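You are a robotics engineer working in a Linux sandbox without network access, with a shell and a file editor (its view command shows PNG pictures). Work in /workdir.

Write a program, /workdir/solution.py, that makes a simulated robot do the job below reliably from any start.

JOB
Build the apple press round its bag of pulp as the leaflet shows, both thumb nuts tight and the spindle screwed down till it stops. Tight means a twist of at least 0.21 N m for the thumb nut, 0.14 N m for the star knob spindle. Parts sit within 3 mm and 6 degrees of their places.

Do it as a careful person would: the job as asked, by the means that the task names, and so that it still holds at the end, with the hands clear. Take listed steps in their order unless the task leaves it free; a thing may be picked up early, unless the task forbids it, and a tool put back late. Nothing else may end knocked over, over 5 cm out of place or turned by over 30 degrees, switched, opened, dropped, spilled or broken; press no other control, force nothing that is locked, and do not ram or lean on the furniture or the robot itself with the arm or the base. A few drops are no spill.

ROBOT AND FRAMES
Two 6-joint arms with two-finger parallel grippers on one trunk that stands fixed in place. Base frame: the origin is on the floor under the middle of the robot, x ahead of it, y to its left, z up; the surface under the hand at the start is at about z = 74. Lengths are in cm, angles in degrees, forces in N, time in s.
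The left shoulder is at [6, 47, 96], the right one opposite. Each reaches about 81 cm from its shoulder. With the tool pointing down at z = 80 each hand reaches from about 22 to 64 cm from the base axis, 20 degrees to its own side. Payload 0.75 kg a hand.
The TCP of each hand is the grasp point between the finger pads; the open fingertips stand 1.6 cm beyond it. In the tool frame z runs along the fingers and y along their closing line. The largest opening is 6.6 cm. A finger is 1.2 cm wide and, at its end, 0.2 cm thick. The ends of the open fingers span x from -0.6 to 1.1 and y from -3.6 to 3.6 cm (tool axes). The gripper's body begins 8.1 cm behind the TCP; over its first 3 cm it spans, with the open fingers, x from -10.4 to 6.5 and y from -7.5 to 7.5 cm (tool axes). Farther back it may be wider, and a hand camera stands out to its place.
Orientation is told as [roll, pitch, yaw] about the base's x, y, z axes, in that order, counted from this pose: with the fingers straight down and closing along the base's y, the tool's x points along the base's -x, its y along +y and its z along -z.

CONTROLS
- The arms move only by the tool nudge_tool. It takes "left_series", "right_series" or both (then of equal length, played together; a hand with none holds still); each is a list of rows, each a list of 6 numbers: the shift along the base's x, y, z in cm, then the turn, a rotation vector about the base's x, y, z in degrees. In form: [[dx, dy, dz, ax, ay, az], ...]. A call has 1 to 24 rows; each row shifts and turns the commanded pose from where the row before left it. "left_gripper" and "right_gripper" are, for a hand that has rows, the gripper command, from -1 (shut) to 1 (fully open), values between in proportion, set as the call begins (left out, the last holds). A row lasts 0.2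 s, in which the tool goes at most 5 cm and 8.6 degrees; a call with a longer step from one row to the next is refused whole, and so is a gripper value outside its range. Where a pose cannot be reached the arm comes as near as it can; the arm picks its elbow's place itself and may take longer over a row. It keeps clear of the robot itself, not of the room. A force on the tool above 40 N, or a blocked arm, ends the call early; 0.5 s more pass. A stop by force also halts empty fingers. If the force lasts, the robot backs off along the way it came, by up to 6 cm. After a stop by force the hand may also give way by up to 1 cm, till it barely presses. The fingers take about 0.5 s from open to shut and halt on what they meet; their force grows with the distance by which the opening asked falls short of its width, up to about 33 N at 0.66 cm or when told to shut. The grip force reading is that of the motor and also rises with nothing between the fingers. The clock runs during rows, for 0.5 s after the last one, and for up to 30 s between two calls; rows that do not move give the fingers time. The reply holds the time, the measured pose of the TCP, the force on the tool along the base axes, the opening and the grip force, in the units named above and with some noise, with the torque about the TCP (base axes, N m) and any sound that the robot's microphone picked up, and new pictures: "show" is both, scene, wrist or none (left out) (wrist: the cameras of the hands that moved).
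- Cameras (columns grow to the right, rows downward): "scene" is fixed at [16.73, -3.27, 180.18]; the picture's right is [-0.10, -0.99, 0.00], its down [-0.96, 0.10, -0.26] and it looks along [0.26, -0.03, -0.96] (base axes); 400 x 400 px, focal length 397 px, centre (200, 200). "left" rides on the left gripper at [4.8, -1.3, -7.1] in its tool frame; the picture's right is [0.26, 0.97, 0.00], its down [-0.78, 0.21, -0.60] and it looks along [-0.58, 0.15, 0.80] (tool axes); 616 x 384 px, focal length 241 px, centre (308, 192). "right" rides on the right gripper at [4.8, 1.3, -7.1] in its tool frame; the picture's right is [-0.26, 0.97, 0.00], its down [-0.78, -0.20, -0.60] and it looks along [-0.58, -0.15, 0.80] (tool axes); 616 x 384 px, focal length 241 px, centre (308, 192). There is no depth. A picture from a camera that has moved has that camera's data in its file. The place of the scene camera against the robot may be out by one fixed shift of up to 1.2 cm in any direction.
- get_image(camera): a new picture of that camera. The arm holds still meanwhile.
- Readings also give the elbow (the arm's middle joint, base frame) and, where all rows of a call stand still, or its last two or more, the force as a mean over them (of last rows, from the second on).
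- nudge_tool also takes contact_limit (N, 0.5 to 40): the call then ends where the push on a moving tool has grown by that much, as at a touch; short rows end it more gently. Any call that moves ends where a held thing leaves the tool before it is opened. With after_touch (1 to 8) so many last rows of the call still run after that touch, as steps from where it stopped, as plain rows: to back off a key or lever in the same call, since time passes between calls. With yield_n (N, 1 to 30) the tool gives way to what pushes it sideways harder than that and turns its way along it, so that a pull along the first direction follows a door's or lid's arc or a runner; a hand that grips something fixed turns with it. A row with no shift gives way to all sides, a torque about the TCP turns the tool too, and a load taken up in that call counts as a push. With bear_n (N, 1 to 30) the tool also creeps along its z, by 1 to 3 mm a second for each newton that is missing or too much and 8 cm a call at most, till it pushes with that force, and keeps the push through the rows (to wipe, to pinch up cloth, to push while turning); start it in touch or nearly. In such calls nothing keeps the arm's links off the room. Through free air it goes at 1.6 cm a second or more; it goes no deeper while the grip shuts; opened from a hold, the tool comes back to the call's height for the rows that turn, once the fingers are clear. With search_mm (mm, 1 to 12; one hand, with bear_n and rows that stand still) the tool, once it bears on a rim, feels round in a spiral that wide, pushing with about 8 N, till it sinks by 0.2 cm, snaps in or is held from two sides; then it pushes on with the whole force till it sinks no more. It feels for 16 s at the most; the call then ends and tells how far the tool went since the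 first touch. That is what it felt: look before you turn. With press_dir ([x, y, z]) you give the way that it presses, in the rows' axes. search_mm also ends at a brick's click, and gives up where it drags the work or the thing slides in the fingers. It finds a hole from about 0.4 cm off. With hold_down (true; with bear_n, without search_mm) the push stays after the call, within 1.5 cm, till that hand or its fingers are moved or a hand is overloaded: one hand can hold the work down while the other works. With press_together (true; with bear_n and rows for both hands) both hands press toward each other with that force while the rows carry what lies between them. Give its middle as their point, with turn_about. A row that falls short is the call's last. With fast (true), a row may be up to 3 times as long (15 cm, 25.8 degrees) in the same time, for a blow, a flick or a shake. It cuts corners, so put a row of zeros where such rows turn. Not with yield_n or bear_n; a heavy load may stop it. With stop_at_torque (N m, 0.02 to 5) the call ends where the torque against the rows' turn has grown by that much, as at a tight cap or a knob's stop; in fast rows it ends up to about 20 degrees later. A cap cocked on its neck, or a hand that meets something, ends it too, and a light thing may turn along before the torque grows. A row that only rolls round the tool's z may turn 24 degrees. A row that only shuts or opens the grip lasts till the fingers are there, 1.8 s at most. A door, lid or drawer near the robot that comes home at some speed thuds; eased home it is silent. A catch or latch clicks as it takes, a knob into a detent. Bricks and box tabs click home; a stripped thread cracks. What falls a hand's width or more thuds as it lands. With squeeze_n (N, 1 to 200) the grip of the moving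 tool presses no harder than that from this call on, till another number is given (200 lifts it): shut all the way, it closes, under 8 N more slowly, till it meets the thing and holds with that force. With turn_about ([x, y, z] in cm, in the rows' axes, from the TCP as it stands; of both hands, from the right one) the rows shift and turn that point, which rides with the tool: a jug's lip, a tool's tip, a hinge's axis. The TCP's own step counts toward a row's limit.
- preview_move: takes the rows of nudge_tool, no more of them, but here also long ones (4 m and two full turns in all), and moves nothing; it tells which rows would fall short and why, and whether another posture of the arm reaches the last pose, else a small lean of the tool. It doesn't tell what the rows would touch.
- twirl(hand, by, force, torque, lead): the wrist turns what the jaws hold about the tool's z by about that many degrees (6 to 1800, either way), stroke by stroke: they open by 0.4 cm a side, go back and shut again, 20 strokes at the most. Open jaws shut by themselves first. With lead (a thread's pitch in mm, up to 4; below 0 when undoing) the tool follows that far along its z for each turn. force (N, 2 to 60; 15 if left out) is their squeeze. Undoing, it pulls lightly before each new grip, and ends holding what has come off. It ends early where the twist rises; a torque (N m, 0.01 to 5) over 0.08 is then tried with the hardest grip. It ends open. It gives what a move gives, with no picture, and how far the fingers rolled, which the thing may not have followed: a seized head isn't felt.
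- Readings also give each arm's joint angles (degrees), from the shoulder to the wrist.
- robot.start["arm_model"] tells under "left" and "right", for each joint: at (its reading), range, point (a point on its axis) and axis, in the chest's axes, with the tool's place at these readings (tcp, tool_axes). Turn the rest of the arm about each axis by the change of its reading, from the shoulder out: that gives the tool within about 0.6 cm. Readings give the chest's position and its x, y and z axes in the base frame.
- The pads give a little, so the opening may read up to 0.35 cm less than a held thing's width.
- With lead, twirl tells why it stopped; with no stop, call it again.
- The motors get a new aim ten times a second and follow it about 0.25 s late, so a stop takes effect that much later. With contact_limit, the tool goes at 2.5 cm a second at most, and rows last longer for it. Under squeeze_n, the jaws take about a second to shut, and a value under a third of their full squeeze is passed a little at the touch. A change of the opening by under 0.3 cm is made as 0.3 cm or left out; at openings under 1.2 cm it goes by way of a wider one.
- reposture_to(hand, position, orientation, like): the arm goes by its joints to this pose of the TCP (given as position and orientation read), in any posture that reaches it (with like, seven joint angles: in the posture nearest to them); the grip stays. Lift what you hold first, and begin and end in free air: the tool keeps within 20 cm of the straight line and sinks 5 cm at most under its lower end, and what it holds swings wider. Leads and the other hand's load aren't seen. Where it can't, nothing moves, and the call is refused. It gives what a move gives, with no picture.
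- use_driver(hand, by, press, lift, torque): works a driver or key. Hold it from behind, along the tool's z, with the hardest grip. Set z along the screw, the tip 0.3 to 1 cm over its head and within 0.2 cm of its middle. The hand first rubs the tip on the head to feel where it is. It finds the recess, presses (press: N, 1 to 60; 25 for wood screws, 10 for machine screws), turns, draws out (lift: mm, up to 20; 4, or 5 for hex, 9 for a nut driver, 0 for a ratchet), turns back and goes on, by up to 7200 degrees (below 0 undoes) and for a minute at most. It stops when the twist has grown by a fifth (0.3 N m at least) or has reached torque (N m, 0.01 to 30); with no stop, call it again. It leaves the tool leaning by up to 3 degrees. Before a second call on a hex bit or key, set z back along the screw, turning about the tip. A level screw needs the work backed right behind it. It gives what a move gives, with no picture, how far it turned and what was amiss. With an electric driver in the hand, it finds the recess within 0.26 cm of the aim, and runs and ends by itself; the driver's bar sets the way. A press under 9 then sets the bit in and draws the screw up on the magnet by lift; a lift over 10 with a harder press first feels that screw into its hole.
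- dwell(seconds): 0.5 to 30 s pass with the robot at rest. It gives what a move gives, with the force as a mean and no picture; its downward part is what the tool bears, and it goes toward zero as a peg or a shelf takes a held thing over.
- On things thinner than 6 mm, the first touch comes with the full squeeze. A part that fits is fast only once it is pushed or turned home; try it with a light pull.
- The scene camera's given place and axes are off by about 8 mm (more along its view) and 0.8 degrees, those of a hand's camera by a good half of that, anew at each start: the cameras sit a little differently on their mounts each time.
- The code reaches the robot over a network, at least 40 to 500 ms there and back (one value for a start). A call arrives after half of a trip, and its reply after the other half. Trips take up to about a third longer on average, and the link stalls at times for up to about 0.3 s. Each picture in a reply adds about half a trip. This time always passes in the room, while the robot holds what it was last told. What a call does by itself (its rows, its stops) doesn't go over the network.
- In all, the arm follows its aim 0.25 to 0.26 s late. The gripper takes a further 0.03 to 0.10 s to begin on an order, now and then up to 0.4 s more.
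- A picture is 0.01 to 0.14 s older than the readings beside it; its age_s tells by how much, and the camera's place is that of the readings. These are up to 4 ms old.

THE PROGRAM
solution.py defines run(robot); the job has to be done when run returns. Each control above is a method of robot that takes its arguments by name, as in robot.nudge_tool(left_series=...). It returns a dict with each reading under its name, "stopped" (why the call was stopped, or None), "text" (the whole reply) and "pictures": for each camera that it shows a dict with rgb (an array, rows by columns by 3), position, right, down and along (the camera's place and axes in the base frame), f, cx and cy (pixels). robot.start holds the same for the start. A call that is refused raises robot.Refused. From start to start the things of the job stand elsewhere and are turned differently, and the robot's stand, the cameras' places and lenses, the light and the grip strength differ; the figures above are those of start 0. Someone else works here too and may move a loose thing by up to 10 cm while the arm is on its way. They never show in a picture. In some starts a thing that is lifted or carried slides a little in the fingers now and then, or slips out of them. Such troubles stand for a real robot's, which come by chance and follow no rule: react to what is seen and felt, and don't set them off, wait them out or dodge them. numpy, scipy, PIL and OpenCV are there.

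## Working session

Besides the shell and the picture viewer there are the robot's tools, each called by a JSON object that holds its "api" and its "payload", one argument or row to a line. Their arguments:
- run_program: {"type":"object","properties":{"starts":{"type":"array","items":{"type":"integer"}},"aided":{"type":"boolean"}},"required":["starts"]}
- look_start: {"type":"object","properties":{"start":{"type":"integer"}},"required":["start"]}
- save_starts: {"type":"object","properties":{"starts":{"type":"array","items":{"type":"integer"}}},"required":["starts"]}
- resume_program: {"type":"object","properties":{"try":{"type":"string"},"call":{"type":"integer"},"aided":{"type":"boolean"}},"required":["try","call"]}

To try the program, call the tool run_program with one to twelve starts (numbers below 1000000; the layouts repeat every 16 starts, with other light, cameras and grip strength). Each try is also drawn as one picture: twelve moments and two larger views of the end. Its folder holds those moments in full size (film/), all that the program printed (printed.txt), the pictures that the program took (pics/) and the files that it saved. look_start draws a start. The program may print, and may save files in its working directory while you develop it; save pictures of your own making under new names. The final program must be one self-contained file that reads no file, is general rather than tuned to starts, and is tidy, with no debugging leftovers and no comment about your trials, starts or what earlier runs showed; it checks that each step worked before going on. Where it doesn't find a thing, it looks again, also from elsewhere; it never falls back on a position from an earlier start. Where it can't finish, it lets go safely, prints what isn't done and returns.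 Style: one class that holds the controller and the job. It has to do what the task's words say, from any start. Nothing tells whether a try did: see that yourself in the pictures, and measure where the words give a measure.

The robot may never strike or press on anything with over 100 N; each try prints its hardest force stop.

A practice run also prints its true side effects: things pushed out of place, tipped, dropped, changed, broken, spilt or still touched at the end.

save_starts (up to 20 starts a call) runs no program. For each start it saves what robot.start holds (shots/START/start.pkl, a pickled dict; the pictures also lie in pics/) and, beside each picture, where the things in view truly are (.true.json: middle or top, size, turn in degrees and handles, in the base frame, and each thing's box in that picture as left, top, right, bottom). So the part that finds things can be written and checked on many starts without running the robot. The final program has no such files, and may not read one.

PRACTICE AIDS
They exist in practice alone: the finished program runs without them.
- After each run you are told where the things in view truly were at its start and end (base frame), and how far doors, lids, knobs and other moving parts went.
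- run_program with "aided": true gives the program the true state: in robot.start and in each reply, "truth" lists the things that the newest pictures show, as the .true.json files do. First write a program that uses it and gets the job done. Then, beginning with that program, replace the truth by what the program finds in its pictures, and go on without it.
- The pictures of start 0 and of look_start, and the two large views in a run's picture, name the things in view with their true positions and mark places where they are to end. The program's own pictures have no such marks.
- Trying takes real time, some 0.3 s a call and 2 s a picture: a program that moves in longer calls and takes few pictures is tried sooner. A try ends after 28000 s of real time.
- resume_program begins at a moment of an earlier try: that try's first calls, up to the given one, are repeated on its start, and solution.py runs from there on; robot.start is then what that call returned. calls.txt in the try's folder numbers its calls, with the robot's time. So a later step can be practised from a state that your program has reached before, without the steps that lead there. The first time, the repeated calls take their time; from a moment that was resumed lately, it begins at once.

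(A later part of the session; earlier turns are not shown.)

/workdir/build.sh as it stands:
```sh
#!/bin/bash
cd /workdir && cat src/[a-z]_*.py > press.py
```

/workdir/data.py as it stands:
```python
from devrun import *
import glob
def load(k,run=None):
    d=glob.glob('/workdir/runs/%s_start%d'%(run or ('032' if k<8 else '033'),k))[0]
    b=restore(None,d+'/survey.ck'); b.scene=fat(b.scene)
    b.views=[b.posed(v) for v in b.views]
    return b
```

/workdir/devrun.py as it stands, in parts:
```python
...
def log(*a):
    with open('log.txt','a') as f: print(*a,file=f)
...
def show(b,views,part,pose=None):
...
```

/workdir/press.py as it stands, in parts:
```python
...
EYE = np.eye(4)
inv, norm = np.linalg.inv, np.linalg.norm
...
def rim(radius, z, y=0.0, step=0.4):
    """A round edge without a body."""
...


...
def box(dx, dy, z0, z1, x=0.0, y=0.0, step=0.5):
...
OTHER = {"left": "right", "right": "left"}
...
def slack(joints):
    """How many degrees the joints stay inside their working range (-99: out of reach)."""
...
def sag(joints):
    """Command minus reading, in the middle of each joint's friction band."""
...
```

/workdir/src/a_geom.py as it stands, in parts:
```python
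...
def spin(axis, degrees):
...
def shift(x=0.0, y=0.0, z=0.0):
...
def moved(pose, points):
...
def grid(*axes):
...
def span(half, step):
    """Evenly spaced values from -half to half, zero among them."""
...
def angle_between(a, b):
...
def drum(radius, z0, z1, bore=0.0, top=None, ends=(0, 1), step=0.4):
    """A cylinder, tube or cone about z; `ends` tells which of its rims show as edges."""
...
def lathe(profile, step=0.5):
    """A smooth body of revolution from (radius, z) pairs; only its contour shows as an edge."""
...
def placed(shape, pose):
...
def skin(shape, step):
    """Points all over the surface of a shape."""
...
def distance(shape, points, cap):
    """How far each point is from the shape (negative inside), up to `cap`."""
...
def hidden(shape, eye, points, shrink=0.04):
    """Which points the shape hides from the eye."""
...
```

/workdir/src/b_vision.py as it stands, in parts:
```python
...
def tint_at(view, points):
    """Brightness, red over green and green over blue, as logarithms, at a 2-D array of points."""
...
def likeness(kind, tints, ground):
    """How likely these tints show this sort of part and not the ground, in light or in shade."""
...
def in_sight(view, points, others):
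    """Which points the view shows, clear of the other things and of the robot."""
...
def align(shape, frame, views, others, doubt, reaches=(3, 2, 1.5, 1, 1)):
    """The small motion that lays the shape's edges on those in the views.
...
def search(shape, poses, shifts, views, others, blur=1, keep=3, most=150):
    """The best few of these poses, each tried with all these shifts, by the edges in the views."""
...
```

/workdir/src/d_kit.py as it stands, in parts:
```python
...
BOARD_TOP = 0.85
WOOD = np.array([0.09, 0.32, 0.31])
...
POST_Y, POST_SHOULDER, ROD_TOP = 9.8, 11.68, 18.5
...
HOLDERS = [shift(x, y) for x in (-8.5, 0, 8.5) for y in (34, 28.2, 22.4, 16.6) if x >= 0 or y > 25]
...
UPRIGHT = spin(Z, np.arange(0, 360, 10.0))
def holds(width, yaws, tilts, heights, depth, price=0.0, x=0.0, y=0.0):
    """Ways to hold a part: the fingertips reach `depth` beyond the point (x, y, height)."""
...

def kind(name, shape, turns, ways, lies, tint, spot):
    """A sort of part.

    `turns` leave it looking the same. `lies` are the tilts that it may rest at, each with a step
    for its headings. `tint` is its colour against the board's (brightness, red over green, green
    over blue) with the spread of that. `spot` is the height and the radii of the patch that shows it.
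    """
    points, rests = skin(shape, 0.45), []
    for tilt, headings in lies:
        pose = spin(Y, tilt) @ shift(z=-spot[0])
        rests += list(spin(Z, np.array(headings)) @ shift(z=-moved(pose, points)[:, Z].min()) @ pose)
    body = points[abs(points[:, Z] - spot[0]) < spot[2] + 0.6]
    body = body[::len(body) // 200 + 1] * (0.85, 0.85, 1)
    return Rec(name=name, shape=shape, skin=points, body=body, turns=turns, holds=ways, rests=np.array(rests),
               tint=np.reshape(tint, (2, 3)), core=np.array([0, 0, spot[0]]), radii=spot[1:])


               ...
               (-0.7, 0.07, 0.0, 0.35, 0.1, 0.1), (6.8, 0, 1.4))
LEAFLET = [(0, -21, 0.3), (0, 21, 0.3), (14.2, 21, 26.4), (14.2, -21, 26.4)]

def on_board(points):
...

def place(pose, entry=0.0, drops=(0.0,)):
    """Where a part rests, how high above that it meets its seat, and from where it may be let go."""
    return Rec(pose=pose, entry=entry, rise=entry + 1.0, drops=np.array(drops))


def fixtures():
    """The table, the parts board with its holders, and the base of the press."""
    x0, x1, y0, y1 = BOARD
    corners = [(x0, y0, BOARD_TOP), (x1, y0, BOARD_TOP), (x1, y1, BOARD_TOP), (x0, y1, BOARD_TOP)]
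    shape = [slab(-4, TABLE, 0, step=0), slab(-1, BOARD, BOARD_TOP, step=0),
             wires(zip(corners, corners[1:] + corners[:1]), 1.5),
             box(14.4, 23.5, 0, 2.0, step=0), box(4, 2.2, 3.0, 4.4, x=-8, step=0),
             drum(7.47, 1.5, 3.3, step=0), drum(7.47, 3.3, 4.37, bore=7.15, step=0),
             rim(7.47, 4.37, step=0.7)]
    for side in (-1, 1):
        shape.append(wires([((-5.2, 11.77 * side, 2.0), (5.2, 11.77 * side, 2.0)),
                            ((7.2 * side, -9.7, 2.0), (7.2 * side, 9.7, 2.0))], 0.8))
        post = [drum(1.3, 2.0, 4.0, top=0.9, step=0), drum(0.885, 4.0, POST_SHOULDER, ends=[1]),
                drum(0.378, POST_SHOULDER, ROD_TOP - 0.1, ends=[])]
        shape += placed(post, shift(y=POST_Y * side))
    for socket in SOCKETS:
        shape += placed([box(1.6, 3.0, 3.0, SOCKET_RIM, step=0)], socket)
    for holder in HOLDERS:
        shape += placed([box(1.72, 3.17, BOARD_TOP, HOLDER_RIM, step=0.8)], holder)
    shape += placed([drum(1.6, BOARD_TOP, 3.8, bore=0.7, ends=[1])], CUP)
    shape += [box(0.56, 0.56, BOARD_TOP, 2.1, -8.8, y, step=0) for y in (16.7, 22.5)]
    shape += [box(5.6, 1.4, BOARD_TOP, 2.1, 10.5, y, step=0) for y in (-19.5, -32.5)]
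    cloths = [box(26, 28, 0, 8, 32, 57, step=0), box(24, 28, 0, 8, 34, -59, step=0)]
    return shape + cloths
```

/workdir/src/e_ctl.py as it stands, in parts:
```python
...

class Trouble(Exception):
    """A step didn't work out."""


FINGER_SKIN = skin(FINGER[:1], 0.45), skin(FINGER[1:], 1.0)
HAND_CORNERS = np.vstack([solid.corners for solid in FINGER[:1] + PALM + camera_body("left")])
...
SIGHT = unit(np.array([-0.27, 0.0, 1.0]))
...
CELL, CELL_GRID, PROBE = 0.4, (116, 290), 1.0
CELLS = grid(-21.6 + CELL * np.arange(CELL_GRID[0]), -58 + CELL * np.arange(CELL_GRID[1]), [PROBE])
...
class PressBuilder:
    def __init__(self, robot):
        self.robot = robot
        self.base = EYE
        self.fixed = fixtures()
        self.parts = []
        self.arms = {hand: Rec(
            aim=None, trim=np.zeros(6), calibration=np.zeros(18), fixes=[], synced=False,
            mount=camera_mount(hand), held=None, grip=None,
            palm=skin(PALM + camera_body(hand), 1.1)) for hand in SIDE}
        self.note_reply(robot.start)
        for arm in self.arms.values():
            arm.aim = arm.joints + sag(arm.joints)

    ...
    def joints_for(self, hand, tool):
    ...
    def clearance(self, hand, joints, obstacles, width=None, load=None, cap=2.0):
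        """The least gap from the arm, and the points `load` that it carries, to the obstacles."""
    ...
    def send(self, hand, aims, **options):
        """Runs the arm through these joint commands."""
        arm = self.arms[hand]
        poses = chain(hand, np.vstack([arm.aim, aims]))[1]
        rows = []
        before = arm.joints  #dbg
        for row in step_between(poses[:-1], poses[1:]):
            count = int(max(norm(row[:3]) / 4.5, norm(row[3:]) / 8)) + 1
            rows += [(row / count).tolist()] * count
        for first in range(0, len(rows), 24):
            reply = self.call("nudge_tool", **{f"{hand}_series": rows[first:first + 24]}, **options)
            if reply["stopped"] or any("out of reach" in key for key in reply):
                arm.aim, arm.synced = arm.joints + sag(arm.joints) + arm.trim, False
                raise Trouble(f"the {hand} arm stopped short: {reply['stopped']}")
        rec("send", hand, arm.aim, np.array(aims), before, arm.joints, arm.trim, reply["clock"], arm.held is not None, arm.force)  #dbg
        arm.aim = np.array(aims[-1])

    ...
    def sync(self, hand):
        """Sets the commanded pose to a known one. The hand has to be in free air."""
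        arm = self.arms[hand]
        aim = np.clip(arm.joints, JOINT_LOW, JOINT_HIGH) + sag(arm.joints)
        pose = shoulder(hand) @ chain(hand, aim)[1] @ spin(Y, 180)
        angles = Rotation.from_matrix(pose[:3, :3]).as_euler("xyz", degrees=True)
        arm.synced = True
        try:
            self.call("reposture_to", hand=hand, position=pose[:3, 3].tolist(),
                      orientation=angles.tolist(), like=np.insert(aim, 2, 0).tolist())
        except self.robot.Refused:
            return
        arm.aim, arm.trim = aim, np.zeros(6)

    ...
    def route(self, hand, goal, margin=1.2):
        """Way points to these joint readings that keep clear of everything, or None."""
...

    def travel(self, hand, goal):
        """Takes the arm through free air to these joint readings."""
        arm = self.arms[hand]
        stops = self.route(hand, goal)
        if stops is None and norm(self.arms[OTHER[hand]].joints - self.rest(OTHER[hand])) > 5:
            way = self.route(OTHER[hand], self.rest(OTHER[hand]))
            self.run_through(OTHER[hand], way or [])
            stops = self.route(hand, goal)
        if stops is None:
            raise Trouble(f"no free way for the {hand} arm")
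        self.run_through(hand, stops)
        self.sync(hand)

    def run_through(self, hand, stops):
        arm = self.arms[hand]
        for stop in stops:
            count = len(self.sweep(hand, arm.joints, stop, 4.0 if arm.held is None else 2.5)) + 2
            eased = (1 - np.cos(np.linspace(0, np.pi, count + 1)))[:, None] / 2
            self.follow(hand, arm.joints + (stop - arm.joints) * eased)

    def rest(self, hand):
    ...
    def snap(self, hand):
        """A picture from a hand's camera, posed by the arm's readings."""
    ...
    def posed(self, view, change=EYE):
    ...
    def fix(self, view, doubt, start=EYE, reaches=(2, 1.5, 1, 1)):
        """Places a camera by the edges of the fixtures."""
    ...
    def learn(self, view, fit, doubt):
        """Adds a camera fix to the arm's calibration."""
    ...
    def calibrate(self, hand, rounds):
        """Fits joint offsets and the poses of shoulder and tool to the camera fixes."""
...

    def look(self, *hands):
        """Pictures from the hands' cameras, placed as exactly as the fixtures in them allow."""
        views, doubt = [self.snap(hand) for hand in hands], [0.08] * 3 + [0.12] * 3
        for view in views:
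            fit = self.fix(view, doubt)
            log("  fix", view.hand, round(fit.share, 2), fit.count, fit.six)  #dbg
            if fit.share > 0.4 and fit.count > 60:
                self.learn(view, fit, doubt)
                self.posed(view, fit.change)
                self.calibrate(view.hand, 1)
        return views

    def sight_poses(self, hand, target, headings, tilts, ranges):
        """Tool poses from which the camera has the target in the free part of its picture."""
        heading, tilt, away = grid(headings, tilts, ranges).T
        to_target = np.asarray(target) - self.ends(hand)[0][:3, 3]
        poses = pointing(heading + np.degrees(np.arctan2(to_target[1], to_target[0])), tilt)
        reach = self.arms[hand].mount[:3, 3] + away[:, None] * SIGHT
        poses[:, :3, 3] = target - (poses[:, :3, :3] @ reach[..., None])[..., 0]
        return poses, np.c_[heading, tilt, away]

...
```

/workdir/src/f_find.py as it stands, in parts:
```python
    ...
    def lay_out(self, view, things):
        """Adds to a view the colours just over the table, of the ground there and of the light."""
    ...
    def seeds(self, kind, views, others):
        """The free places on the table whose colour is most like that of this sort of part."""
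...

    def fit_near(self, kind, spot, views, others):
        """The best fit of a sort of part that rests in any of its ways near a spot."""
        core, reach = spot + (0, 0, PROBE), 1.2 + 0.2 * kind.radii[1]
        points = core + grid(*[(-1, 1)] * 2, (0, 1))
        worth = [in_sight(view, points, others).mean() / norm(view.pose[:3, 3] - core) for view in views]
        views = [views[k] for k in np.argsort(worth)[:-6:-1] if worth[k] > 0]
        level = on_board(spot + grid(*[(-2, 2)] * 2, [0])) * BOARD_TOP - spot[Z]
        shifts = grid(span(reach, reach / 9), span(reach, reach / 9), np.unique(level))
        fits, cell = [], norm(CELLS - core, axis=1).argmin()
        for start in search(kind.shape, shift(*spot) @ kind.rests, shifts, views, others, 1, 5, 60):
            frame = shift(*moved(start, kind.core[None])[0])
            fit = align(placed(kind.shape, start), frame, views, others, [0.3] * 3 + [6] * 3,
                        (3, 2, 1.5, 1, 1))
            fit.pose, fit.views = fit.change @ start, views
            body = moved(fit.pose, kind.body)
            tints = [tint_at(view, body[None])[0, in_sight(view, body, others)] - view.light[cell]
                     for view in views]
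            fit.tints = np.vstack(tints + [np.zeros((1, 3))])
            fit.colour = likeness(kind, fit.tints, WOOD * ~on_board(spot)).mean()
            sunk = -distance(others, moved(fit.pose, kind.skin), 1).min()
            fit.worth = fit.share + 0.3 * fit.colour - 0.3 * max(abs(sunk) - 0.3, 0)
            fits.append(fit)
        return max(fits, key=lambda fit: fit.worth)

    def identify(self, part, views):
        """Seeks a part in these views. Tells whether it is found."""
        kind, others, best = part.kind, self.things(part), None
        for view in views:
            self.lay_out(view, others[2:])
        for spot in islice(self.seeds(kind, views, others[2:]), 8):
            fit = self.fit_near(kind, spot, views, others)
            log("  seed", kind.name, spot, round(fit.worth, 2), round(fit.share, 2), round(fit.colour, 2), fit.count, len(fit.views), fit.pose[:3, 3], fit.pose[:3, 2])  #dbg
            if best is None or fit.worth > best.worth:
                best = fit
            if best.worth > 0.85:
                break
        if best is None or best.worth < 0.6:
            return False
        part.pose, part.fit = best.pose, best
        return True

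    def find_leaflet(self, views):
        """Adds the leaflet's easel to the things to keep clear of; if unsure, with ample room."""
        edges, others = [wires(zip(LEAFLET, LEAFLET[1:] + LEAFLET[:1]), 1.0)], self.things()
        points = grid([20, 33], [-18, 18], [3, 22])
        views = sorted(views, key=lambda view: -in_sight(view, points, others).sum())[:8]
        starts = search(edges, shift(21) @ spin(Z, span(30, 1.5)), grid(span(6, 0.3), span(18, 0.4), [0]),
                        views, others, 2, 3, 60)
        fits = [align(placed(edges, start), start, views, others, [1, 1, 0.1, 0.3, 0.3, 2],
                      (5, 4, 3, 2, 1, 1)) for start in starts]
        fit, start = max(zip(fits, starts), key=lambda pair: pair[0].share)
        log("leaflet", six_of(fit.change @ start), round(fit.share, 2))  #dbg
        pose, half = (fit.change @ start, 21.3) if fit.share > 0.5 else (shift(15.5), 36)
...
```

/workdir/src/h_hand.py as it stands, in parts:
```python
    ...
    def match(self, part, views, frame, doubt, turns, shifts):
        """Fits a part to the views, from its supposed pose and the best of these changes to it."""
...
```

View /workdir/v/m.png

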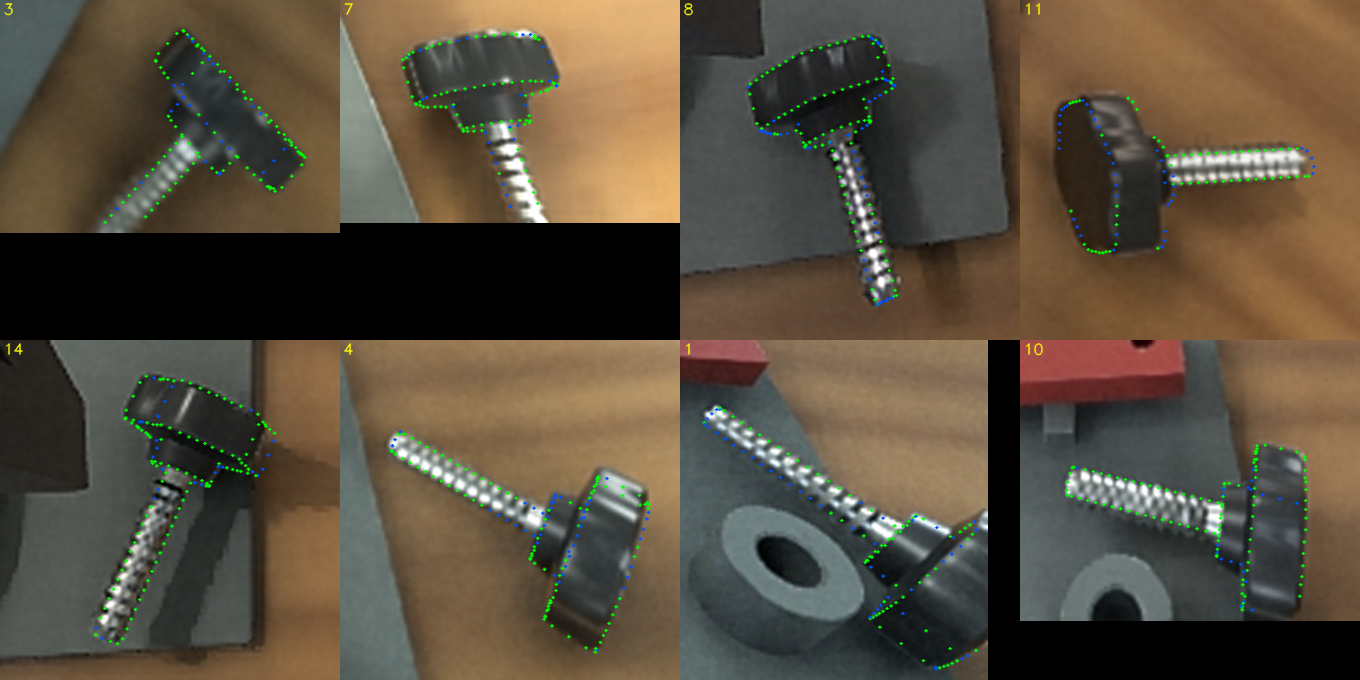

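```bash
cd /workdir && python - <<'EOF'
s=open('src/d_kit.py').read()
a=s.index('def kind(name'); b=s.index('LEAFLET =')
new='''def kind(name, shape, turns, ways, lies, spot, tint, usual):
    """A sort of part.

    `turns` leave it looking the same. `lies` are the tilts, headings and heights that it may rest
    at. `spot` is the height and the radii of the patch that shows its `tint`: its colour against
    the board's, and the spread of that. `usual` is the share of its edges that pictures show.
    """
    points, rests = skin(shape, 0.45), []
    for tilt, headings, height in lies:
        pose = spin(Y, tilt) @ shift(z=-spot[0])
        rests += list(spin(Z, list(headings)) @ shift(z=height - moved(pose, points)[:, Z].min()) @ pose)
    body = points[abs(points[:, Z] - spot[0]) < spot[2] + 0.6]
    return Rec(name=name, shape=shape, skin=points, turns=turns, holds=ways, rests=np.array(rests),
               middle=shift(z=points[:, Z].max() / 2), core=shift(z=spot[0]), radii=spot[1:],
               body=body[::len(body) // 200 + 1] * (0.85, 0.85, 1), tint=np.array(tint), usual=usual)


def either_way_up(turns, length):
    return np.vstack([turns, shift(z=length) @ spin(X, 180) @ turns])


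STANDING = (0, [0], 0)
STAVE = kind(
    "stave", [box(0.98, 2.37, 0, 8.5, step=0.3)], either_way_up(UPRIGHT[::18], 8.5),
    holds(0.98, [90], span(60, 6), [7.5], 0.7) + holds(2.37, [0], span(78, 6), [7.5], 0.6, 0.3)
    + holds(2.37, [0], span(60, 6), [7.95], 0.4, 0.8)
    + holds(2.56, [-22.5, 22.5], span(54, 6), [7.5], 0.5, 1.5)
    + holds(2.56, [-22.5, 22.5], span(54, 6), [7.95], 0.4, 2.0),
    [(0, range(0, 180, 15), 0), (90, range(0, 180, 6), 0)], (4.25, 0, 2.5),
    [(0.4, 0.3, 0.28), (0.35, 0.06, 0.08)], 0.8)
HOOP = kind(
    "hoop", [drum(6.43, 1.4, 1.8, bore=4.66, ends=[1]), rim(6.48, 0), drum(6.48, 0, 1.7, bore=6.1, step=0)],
    UPRIGHT, holds(1.82, [0], span(36, 6), [1.2], 0.6, y=5.57) + holds(1.82, [0], span(36, 6), [1.2], 0.6, y=-5.57),
    [STANDING], (0.9, 4.8, 6.4), [(0.3, 0.03, 0.0), (0.6, 0.05, 0.05)], 0.7)
BAG = kind(
    "bag", lathe([(3.7, 0), (4.2, 0.7), (4.2, 4.9), (3.3, 5.6), (1.0, 6.0)])
    + [drum(0.95, 6.0, 8.05, top=1.285, ends=[1])], UPRIGHT, holds(2.35, [0], span(66, 6), [7.2], 0.6),
    [STANDING, (11, range(0, 360, 90), 0), (90, range(0, 360, 20), 0)], (3.0, 0, 3.8),
    [(0.25, 0.15, 0.3), (0.35, 0.05, 0.08)], 0.66)
PLATE = kind(
    "plate", [drum(4.28, 0, 1.48), drum(1.99, 1.48, 3.87, ends=[1])], UPRIGHT,
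    holds(4.0, [0], span(42, 6), [3.1], 0.7),
    [STANDING], (1.0, 2.2, 4.0), [(0.2, 0.33, 0.36), (0.35, 0.07, 0.1)], 0.75)
SLEEVE = kind(
    "sleeve", [drum(0.87, 0, 3.59, bore=0.42, step=0.25)], either_way_up(UPRIGHT, 3.59),
    holds(1.76, [0], span(78, 6), [2.3], 0.45),
    [STANDING, (90, range(0, 180, 12), 0)], (1.8, 0, 0.7), [(-0.85, 0.05, 0.0), (0.35, 0.08, 0.08)], 0.8)
BEAM = kind(
    "beam", [box(3.18, 22.58, 0, 1.58)] + [
        rim(r, 1.58, y, 0.25) for y, r in ((-POST_Y, 0.43), (0, 0.62), (POST_Y, 0.43))],
    UPRIGHT[::18], holds(3.2, [90], span(42, 6), [0.9], 0.55),
    [(0, range(0, 180, 3), 0), (0, span(30, 3), 1.25)], (0.8, 0, 11), [(-0.2, 0.9, 0.0), (0.4, 0.25, 0.15)], 0.75)
NUT = kind(
    "nut", [drum(1.455, 0.62, 1.7, bore=0.37, step=0.25), drum(0.79, 0, 0.62, ends=[0], step=0.25)],
    UPRIGHT, holds(2.9, [0], span(78, 6), [1.15], 0.5),
    [STANDING, (180, [0], 0)] + [(tilt, range(0, 360, 20), 0) for tilt in (25, 50, 70, 90)], (1.1, 0, 1.1),
    [(-0.25, 0.27, 0.9), (0.6, 0.15, 0.3)], 0.78)
SPINDLE = kind(
    "spindle", [drum(0.45, 0, 5.02, ends=[0], step=0.25), drum(1.06, 5.02, 5.92, ends=[0]), drum(2.2, 5.92, 7.38)],
    UPRIGHT, holds(4.9, [0], span(78, 6), [6.65], 0.6),
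    [(180, [0], 0)] + [(tilt, range(0, 360, 8), 0) for tilt in (90, 75)], (6.5, 0, 1.4),
    [(-0.55, 0.05, 0.0), (0.4, 0.09, 0.09)], 0.62)
'''
s=s[:a]+new+s[b:]
s=s.replace("cloths = [box(26, 28, 0, 8, 32, 57, step=0), box(24, 28, 0, 8, 34, -59, step=0)]","cloths = [box(26, 28, 0, 10, 32, 57, step=0), box(24, 28, 0, 7, 34, -59, step=0)]")
open('src/d_kit.py','w').write(s)

s=open('src/f_find.py').read()
a=s.index('    def fit_near'); b=s.index('    def find_leaflet')
new='''    def fit_near(self, kind, spot, views, others):
        """The best fit of a sort of part that rests in any of its ways near a spot."""
        core, reach = spot + (0, 0, PROBE), 1.2 + 0.2 * kind.radii[1]
        points = core + grid(*[(-1, 1)] * 2, (0, 1))
        worth = [in_sight(view, points, others).mean() / norm(view.pose[:3, 3] - core) for view in views]
        views = [views[k] for k in np.argsort(worth)[:-6:-1] if worth[k] > 0]
        level = on_board(spot + grid(*[(-2, 2)] * 2, [0])) * BOARD_TOP - spot[Z]
        shifts = grid(span(reach, reach / 9), span(reach, reach / 9), np.unique(level))
        fits, cell = [], norm(CELLS - core, axis=1).argmin()
        for start in search(kind.shape, shift(*spot) @ kind.rests, shifts, views, others, 1,
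                            3 + len(kind.rests) // 12, 60):
            fit = align(placed(kind.shape, start), start @ kind.core, views, others, [0.3] * 3 + [6] * 3,
                        (3, 2, 1.5, 1, 1))
            fit.pose, fit.views = fit.change @ start, views
            body = moved(fit.pose, kind.body)
            fit.tints = np.vstack([np.zeros((1, 3))] + [
                tint_at(view, body[None])[0, in_sight(view, body, others)] - view.light[cell] for view in views])
            fit.colour = likeness(kind, fit.tints, WOOD * ~on_board(spot)).mean()
            afloat = abs(distance(others, moved(fit.pose, kind.skin), 1).min())
            fit.worth = 0.79 * fit.share / kind.usual + 0.3 * fit.colour - 0.3 * max(afloat - 0.3, 0)
            fits.append(fit)
        return max(fits, key=lambda fit: fit.worth)

    def identify(self, part, views):
        """Seeks a part in these views, and notes its pose and whether that is beyond doubt."""
        kind, others, best = part.kind, self.things(part), None
        for view in views:
            self.lay_out(view, others[2:])
        for spot in islice(self.seeds(kind, views, others[2:]), 20 if kind.radii[1] < 3 else 5):
            fit = self.fit_near(kind, spot, views, others)
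            if best is None or fit.worth > best.worth:
                best = fit
            if best.worth > 0.92:
                break
        found = best is not None and best.worth > 0.78
        part.pose = best.pose if found else None
        part.sure = found and best.worth > 0.92 - 0.015 * part.looks and len(best.views) > 1
        if best: log("identify", kind.name, found, part.sure, "w %.2f s %.2f c %.2f" % (best.worth, best.share, best.colour), best.count, len(best.views), (best.pose @ kind.middle)[:3, 3], best.pose[:3, 2])  #dbg
        if best: show(self, best.views[:2], part, best.pose); part.fit = Rec(**{**vars(best), "views": None})  #dbg

    def next_view(self, spots, need, earlier):
        """A picture from a new place, which shows as many as may be of the spots that need it."""
        things, chance, offers = self.things(), np.random.default_rng(len(earlier)), []
        eyes = np.array([view.pose[:3, 3] for view in earlier] + [(0, 0, 1e3)])

        def gain(eye, seen):
            return seen * np.minimum(1, (20 / norm(spots - eye, axis=1)) ** 2) * (
                1 - np.exp(-(norm(eyes - eye, axis=1).min() / 13) ** 2))

        for hand, arm in self.arms.items():
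            for target in spots[chance.choice(len(spots), 4, p=need ** 2 / (need ** 2).sum())]:
                tools = self.sight_poses(hand, target, span(80, 20), np.arange(-30, 60, 12), (19, 27))[0]
                for tool, joints in zip(tools, self.joints_for(hand, tools)):
                    if arm.held is None and slack(joints) > 4 and tool[Z, 3] > 11:
                        eye = (tool @ arm.mount)[:3, 3]
                        seen = angle_between(spots - eye, tool[:3, :3] @ SIGHT) < 32
                        offers.append(Rec(hand=hand, joints=joints, eye=eye, seen=seen,
                                          gain=gain(eye, seen) @ need))
        offers = sorted(offers, key=lambda offer: -offer.gain)[:60]
        for offer in offers:
            offer.seen[offer.seen] = ~hidden(things, offer.eye, spots[offer.seen])
            offer.gain = gain(offer.eye, offer.seen) @ need
        for offer in sorted(offers, key=lambda offer: -offer.gain):
            if self.clearance(offer.hand, offer.joints, things, cap=3.5)[0] > 3 and self.make_way(
                    offer.hand, offer.joints):
                self.travel(offer.hand, offer.joints)
                view = self.look(offer.hand)[0]
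                need *= 1 - 0.7 * gain(offer.eye, in_sight(view, spots, things))
                return view
        raise RuntimeError("there is no place left to look from")

    def seek(self, part):
        """Looks for a part from new places: round where it was last seen, then all over the table."""
        spots, views = CELLS.reshape(*CELL_GRID, 3)[::4, ::4].reshape(-1, 3), []
        need = np.full(len(spots), 0.004)
        for part.looks in range(1, 9):
            if part.pose is not None:
                away = norm(spots[:, :2] - (part.pose @ part.kind.middle)[:2, 3], axis=1)
                need += np.exp(-(away / 3) ** 2) + 0.2 * np.exp(-(away / 10) ** 2)
            for _ in range(2):
                views.append(self.next_view(spots, need, views))
            self.identify(part, views)
            if part.sure:
                return
        raise LookupError(f"the {part.kind.name} is nowhere to be seen")

    def take_stock(self, views):
        """Finds the leaflet and the parts in the pictures of the whole table."""
        views = self.settle(views)
        self.parts = [new_part(STAVE, holder @ shift(z=BOARD_TOP)) for holder in HOLDERS]
        self.find_leaflet(views)
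        for stave in self.parts:
            near = sorted(views, key=lambda view: norm((view.pose - stave.pose)[:3, 3]))[:8]
            fit = self.match(stave, near, stave.pose, [0.1, 0.1, 0.02, 1, 1, 1], [EYE], np.zeros((1, 3)))
            stave.sure = fit.share > 0.7 * STAVE.usual
            log("stave", round(fit.share, 2), fit.count)  #dbg
        for kind in BEAM, PLATE, BAG, HOOP, SPINDLE, SLEEVE, SLEEVE, NUT, NUT:
            self.parts.append(new_part(kind))
            self.identify(self.parts[-1], views)

'''
s=s[:a]+new+s[b:]
open('src/f_find.py','w').write(s)

s=open('src/d_kit.py').read()
s=s.replace('''def place(pose''','''def new_part(kind, pose=None):
    """A part: `sure` tells that its pose is beyond doubt, `steady` that it serves as a landmark."""
    return Rec(kind=kind, pose=pose, sure=False, steady=False, looks=0)


def place(pose''')
open('src/d_kit.py','w').write(s)

s=open('src/e_ctl.py').read()
s=s.replace('''class Trouble(Exception):
    """A step didn't work out."""


''','').replace('Trouble','RuntimeError')
a=s.index('    def look(self'); b=s.index('    def sight_poses')
s=s[:a]+'''    def settle(self, views, learning=False):
        """Places the views' cameras as exactly as the fixtures in them allow."""
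        doubt = [0.08] * 3 + [0.12] * 3
        for view in views:
            fit = self.fix(view, doubt)
            if learning: log("  fix", view.hand, round(fit.share, 2), fit.count, fit.six)  #dbg
            if fit.share > 0.4 and fit.count > 60:
                if learning:
                    self.learn(view, fit, doubt)
                self.posed(view, fit.change)
                if learning:
                    self.calibrate(view.hand, 1)
        return views

    def look(self, *hands):
        return self.settle([self.snap(hand) for hand in hands], learning=True)

'''+s[b:]
a=s.index('    def travel(self'); b=s.index('    def run_through')
s=s[:a]+'''    def make_way(self, hand, goal):
        """Way points to these joint readings, or None. The other arm gives way if it has to."""
        other, stops = OTHER[hand], self.route(hand, goal)
        if stops is None and norm(self.arms[other].joints - self.rest(other)) > 5:
            self.run_through(other, self.route(other, self.rest(other)) or [])
            stops = self.route(hand, goal)
        return stops

    def travel(self, hand, goal):
        """Takes the arm through free air to these joint readings."""
        stops = self.make_way(hand, goal)
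        if stops is None:
            raise RuntimeError(f"there is no free way for the {hand} arm")
        self.run_through(hand, stops)
        self.sync(hand)

'''+s[b:]
s=s.replace('''        arm.synced = True
''','').replace("arm.aim, arm.synced = arm.joints + sag(arm.joints) + arm.trim, False","arm.aim = arm.joints + sag(arm.joints) + arm.trim").replace(" synced=False,","")
open('src/e_ctl.py','w').write(s)
s=open('src/g_fine.py').read().replace('Trouble','RuntimeError'); open('src/g_fine.py','w').write(s)
s=open('src/h_hand.py').read().replace('Trouble','RuntimeError'); open('src/h_hand.py','w').write(s)
EOF
./build.sh; cat > t13.py <<'EOF'
from data import *
press.log=lambda *a: print(*a) if a[0] in('identify',) or '-v' in sys.argv else None
press.show=lambda *a: None
for k in [int(a) for a in sys.argv[1:] if a[0]!='-']:
    b=load(k); t=time.time(); b.take_stock(b.views); print(k,round(time.time()-t,1),[p.sure for p in b.parts[:10]].count(True))
    for p in b.parts[10:12]: print('   ',p.kind.name,np.median(p.fit.tints,0),np.diff(np.percentile(p.fit.tints,[16,84],axis=0),axis=0)[0]/2)
    pickle.dump(([(p.kind.name,p.pose) for p in b.parts],b.fixed[-1]),open('v/found%d.pkl'%k,'wb'))
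EOF
export OMP_NUM_THREADS=1 OPENBLAS_NUM_THREADS=1; (python -W ignore t13.py 0 1 2 3 4 5 6 7 > v/o1.txt 2>&1 &  python -W ignore t13.py 8 9 10 11 12 13 14 15 > v/o2.txt 2>&1; wait); cat v/o1.txt v/o2.txt | grep -v "True True w \(0.9[3-9]\|1\.\)" | grep -v "^    " | cut -c1-130; grep "^    " v/o1.txt | head -4; for K in beam plate bag hoop spindle; do echo $K $(cat v/o1.txt v/o2.txt | grep "identify $K" | awk '{printf "%s/%s ",$8,$10}'); done
```

```text
identify plate True False w 0.86 s 0.72 c 0.34 634 5 [  2.57 -19.03   2.78] [-0.01 -0.    1.  ]
identify spindle True False w 0.91 s 0.59 c 0.52 481 5 [  1.48 -38.28   3.04] [-1.    0.04  0.01]
0 45.0 10
identify plate True False w 0.87 s 0.73 c 0.35 638 5 [  2.62 -18.98   2.84] [-0.01 -0.    1.  ]
1 17.6 10
identify plate True False w 0.88 s 0.72 c 0.41 678 5 [  2.59 -18.99   2.78] [-0.01  0.    1.  ]
2 30.7 10
identify plate True False w 0.87 s 0.71 c 0.40 611 5 [  2.59 -18.97   2.85] [-0.02  0.    1.  ]
identify hoop True False w 0.91 s 0.68 c 0.48 721 5 [ -9.29 -21.58   1.63] [0.01 0.01 1.  ]
3 16.7 10
identify plate True False w 0.89 s 0.73 c 0.39 712 5 [  2.57 -19.     2.81] [-0.01 -0.    1.  ]
identify sleeve True False w 0.83 s 0.72 c 0.38 219 4 [-16.72  35.87   2.67] [-0.   -0.02  1.  ]
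4 21.1 10
identify plate False False w 0.33 s 0.14 c 0.63 524 5 [14.87 47.26  1.93] [-0.05 -0.04  1.  ]
5 18.8 10
identify plate True False w 0.91 s 0.77 c 0.34 640 5 [  2.58 -19.01   2.77] [-0.  0.  1.]
6 18.7 10
identify plate True False w 0.88 s 0.72 c 0.39 613 5 [  2.62 -18.93   2.82] [-0.01  0.    1.  ]
7 17.1 10
8 16.7 10
identify plate False False w 0.36 s 0.14 c 0.68 513 5 [14.78 50.06  2.07] [-0.08 -0.02  1.  ]
identify sleeve True False w 0.88 s 0.77 c 0.38 250 5 [13.73 36.44  2.44] [0.04 0.   1.  ]
9 21.8 10
identify plate True False w 0.92 s 0.77 c 0.36 611 5 [  2.64 -18.98   2.78] [-0.01 -0.    1.  ]
10 18.8 10
identify plate True False w 0.83 s 0.70 c 0.32 631 5 [  2.63 -19.     2.8 ] [-0.01 -0.    1.  ]
11 18.5 10
12 17.0 10
identify plate True False w 0.83 s 0.69 c 0.33 580 5 [  2.63 -18.99   2.77] [-0.02  0.    1.  ]
identify hoop True True w 0.92 s 0.71 c 0.40 699 5 [-12.37 -25.18   1.69] [ 0.02 -0.01  1.  ]
identify spindle True False w 0.91 s 0.55 c 0.70 494 5 [  0.8  -41.97   2.19] [1.   0.04 0.01]
13 40.9 10
identify plate True False w 0.88 s 0.74 c 0.31 562 5 [  2.58 -19.01   2.72] [-0.01 -0.    1.  ]
14 21.0 10
identify plate True False w 0.83 s 0.68 c 0.39 616 5 [  2.63 -18.96   2.86] [-0.01 -0.    1.  ]
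15 16.1 10
    beam [-0.05  0.76  0.05] [0.41 0.12 0.03]
    plate [0.36 0.2  0.18] [0.33 0.1  0.16]
    beam [-0.01  0.75  0.04] [0.39 0.09 0.02]
    plate [0.4  0.16 0.13] [0.28 0.11 0.15]
beam 0.79/0.78 0.91/0.80 0.82/0.83 0.80/0.81 0.84/0.83 0.89/0.81 0.82/0.72 0.89/0.82 0.91/0.78 0.83/0.82 0.91/0.83 0.85/0.76 0.92/0.75 0.80/0.76 0.83/0.74 0.89/0.83
plate 0.72/0.34 0.73/0.35 0.72/0.41 0.71/0.40 0.73/0.39 0.14/0.63 0.77/0.34 0.72/0.39 0.79/0.37 0.14/0.68 0.77/0.36 0.70/0.32 0.82/0.35 0.69/0.33 0.74/0.31 0.68/0.39
bag 0.59/0.85 0.67/0.84 0.68/0.82 0.68/0.82 0.72/0.85 0.70/0.76 0.72/0.82 0.70/0.81 0.75/0.74 0.70/0.85 0.62/0.81 0.71/0.85 0.74/0.83 0.68/0.81 0.60/0.83 0.69/0.82
hoop 0.73/0.41 0.79/0.54 0.76/0.44 0.68/0.48 0.84/0.54 0.76/0.39 0.72/0.40 0.78/0.56 0.83/0.42 0.78/0.55 0.73/0.53 0.71/0.51 0.74/0.51 0.71/0.40 0.78/0.38 0.70/0.47
spindle 0.59/0.52 0.65/0.50 0.61/0.61 0.57/0.70 0.62/0.66 0.65/0.69 0.68/0.53 0.65/0.74 0.70/0.69 0.62/0.63 0.74/0.68 0.67/0.58 0.64/0.76 0.55/0.70 0.66/0.55 0.61/0.59
```

```bash
cd /workdir && python - <<'EOF'
s=open('src/d_kit.py').read()
s=s.replace("body = points[abs(points[:, Z] - spot[0]) < spot[2] + 0.6]","body = points[(abs(points[:, Z] - spot[0]) < spot[2] + 0.6) & (norm(points[:, :2], axis=1) >= spot[1])]")
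s=s.replace("* (0.85, 0.85, 1)","* (0.9, 0.9, 1)").replace("[(-0.2, 0.9, 0.0), (0.4, 0.25, 0.15)], 0.75)","[(-0.05, 0.76, 0.05), (0.4, 0.2, 0.1)], 0.82)")
s=s.replace("(1.0, 2.2, 4.0), [(0.2, 0.33, 0.36), (0.35, 0.07, 0.1)], 0.75)","(1.0, 2.5, 4.0), [(0.4, 0.26, 0.28), (0.3, 0.05, 0.07)], 0.73)")
open('src/d_kit.py','w').write(s)
s=open('src/f_find.py').read()
s=s.replace("20 if kind.radii[1] < 3 else 5","20 if kind.radii[1] < 3 else 8")
open('src/f_find.py','w').write(s)
EOF
./build.sh; export OMP_NUM_THREADS=1 OPENBLAS_NUM_THREADS=1; (python -W ignore t13.py 5 0 > v/o1.txt 2>&1 &  python -W ignore t13.py 9 15 > v/o2.txt 2>&1; wait); cat v/o1.txt v/o2.txt | grep "plate\|hoop\|nut"| cut -c1-130
```

```text
identify plate True True w 1.00 s 0.75 c 0.63 565 5 [  2.64 -18.96   2.79] [-0.01  0.    1.  ]
identify hoop True True w 0.98 s 0.76 c 0.43 638 5 [-10.89 -26.09   1.65] [0.01 0.   1.  ]
identify nut True True w 1.05 s 0.80 c 0.78 149 2 [-15.93  38.43   1.64] [-0.02  0.04  1.  ]
identify nut True True w 0.99 s 0.80 c 0.60 380 5 [-4.11 16.2   1.66] [-0.09 -0.    1.  ]
    plate [0.28 0.22 0.28] [0.12 0.1  0.13]
identify plate True True w 0.97 s 0.72 c 0.63 634 5 [  2.57 -19.03   2.78] [-0.01 -0.    1.  ]
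identify hoop True True w 0.96 s 0.73 c 0.46 760 5 [-15.51 -21.89   1.77] [-0. -0.  1.]
identify nut True True w 1.00 s 0.76 c 0.77 279 5 [12.18 31.53  1.7 ] [-0.04 -0.02  1.  ]
identify nut True True w 0.97 s 0.80 c 0.52 222 3 [-15.68  43.27   0.73] [-0.   -0.07  1.  ]
    plate [0.34 0.23 0.25] [0.16 0.07 0.13]
identify plate True True w 1.05 s 0.79 c 0.62 595 5 [  2.55 -19.03   2.76] [-0.01 -0.    1.  ]
identify hoop True True w 1.06 s 0.78 c 0.62 728 5 [ -9.51 -21.56   1.72] [ 0. -0.  1.]
identify nut True True w 1.01 s 0.77 c 0.78 264 4 [-15.93  32.12   1.64] [0.04 0.02 1.  ]
identify nut True True w 1.00 s 0.75 c 0.81 322 5 [-15.23   8.69   1.73] [ 0.02 -0.02  1.  ]
    plate [0.35 0.23 0.27] [0.17 0.09 0.14]
identify plate True True w 0.94 s 0.68 c 0.67 616 5 [  2.63 -18.96   2.86] [-0.01 -0.    1.  ]
identify hoop True True w 0.94 s 0.70 c 0.51 484 5 [-15.21 -26.06   1.67] [ 0.01 -0.01  1.  ]
identify nut True True w 1.02 s 0.78 c 0.76 395 5 [14.13 40.13  1.19] [0.5  0.57 0.65]
identify nut True True w 0.95 s 0.75 c 0.65 218 3 [-15.04  39.98   0.8 ] [-0.05  0.33  0.94]
    plate [0.32 0.24 0.29] [0.19 0.09 0.14]
```

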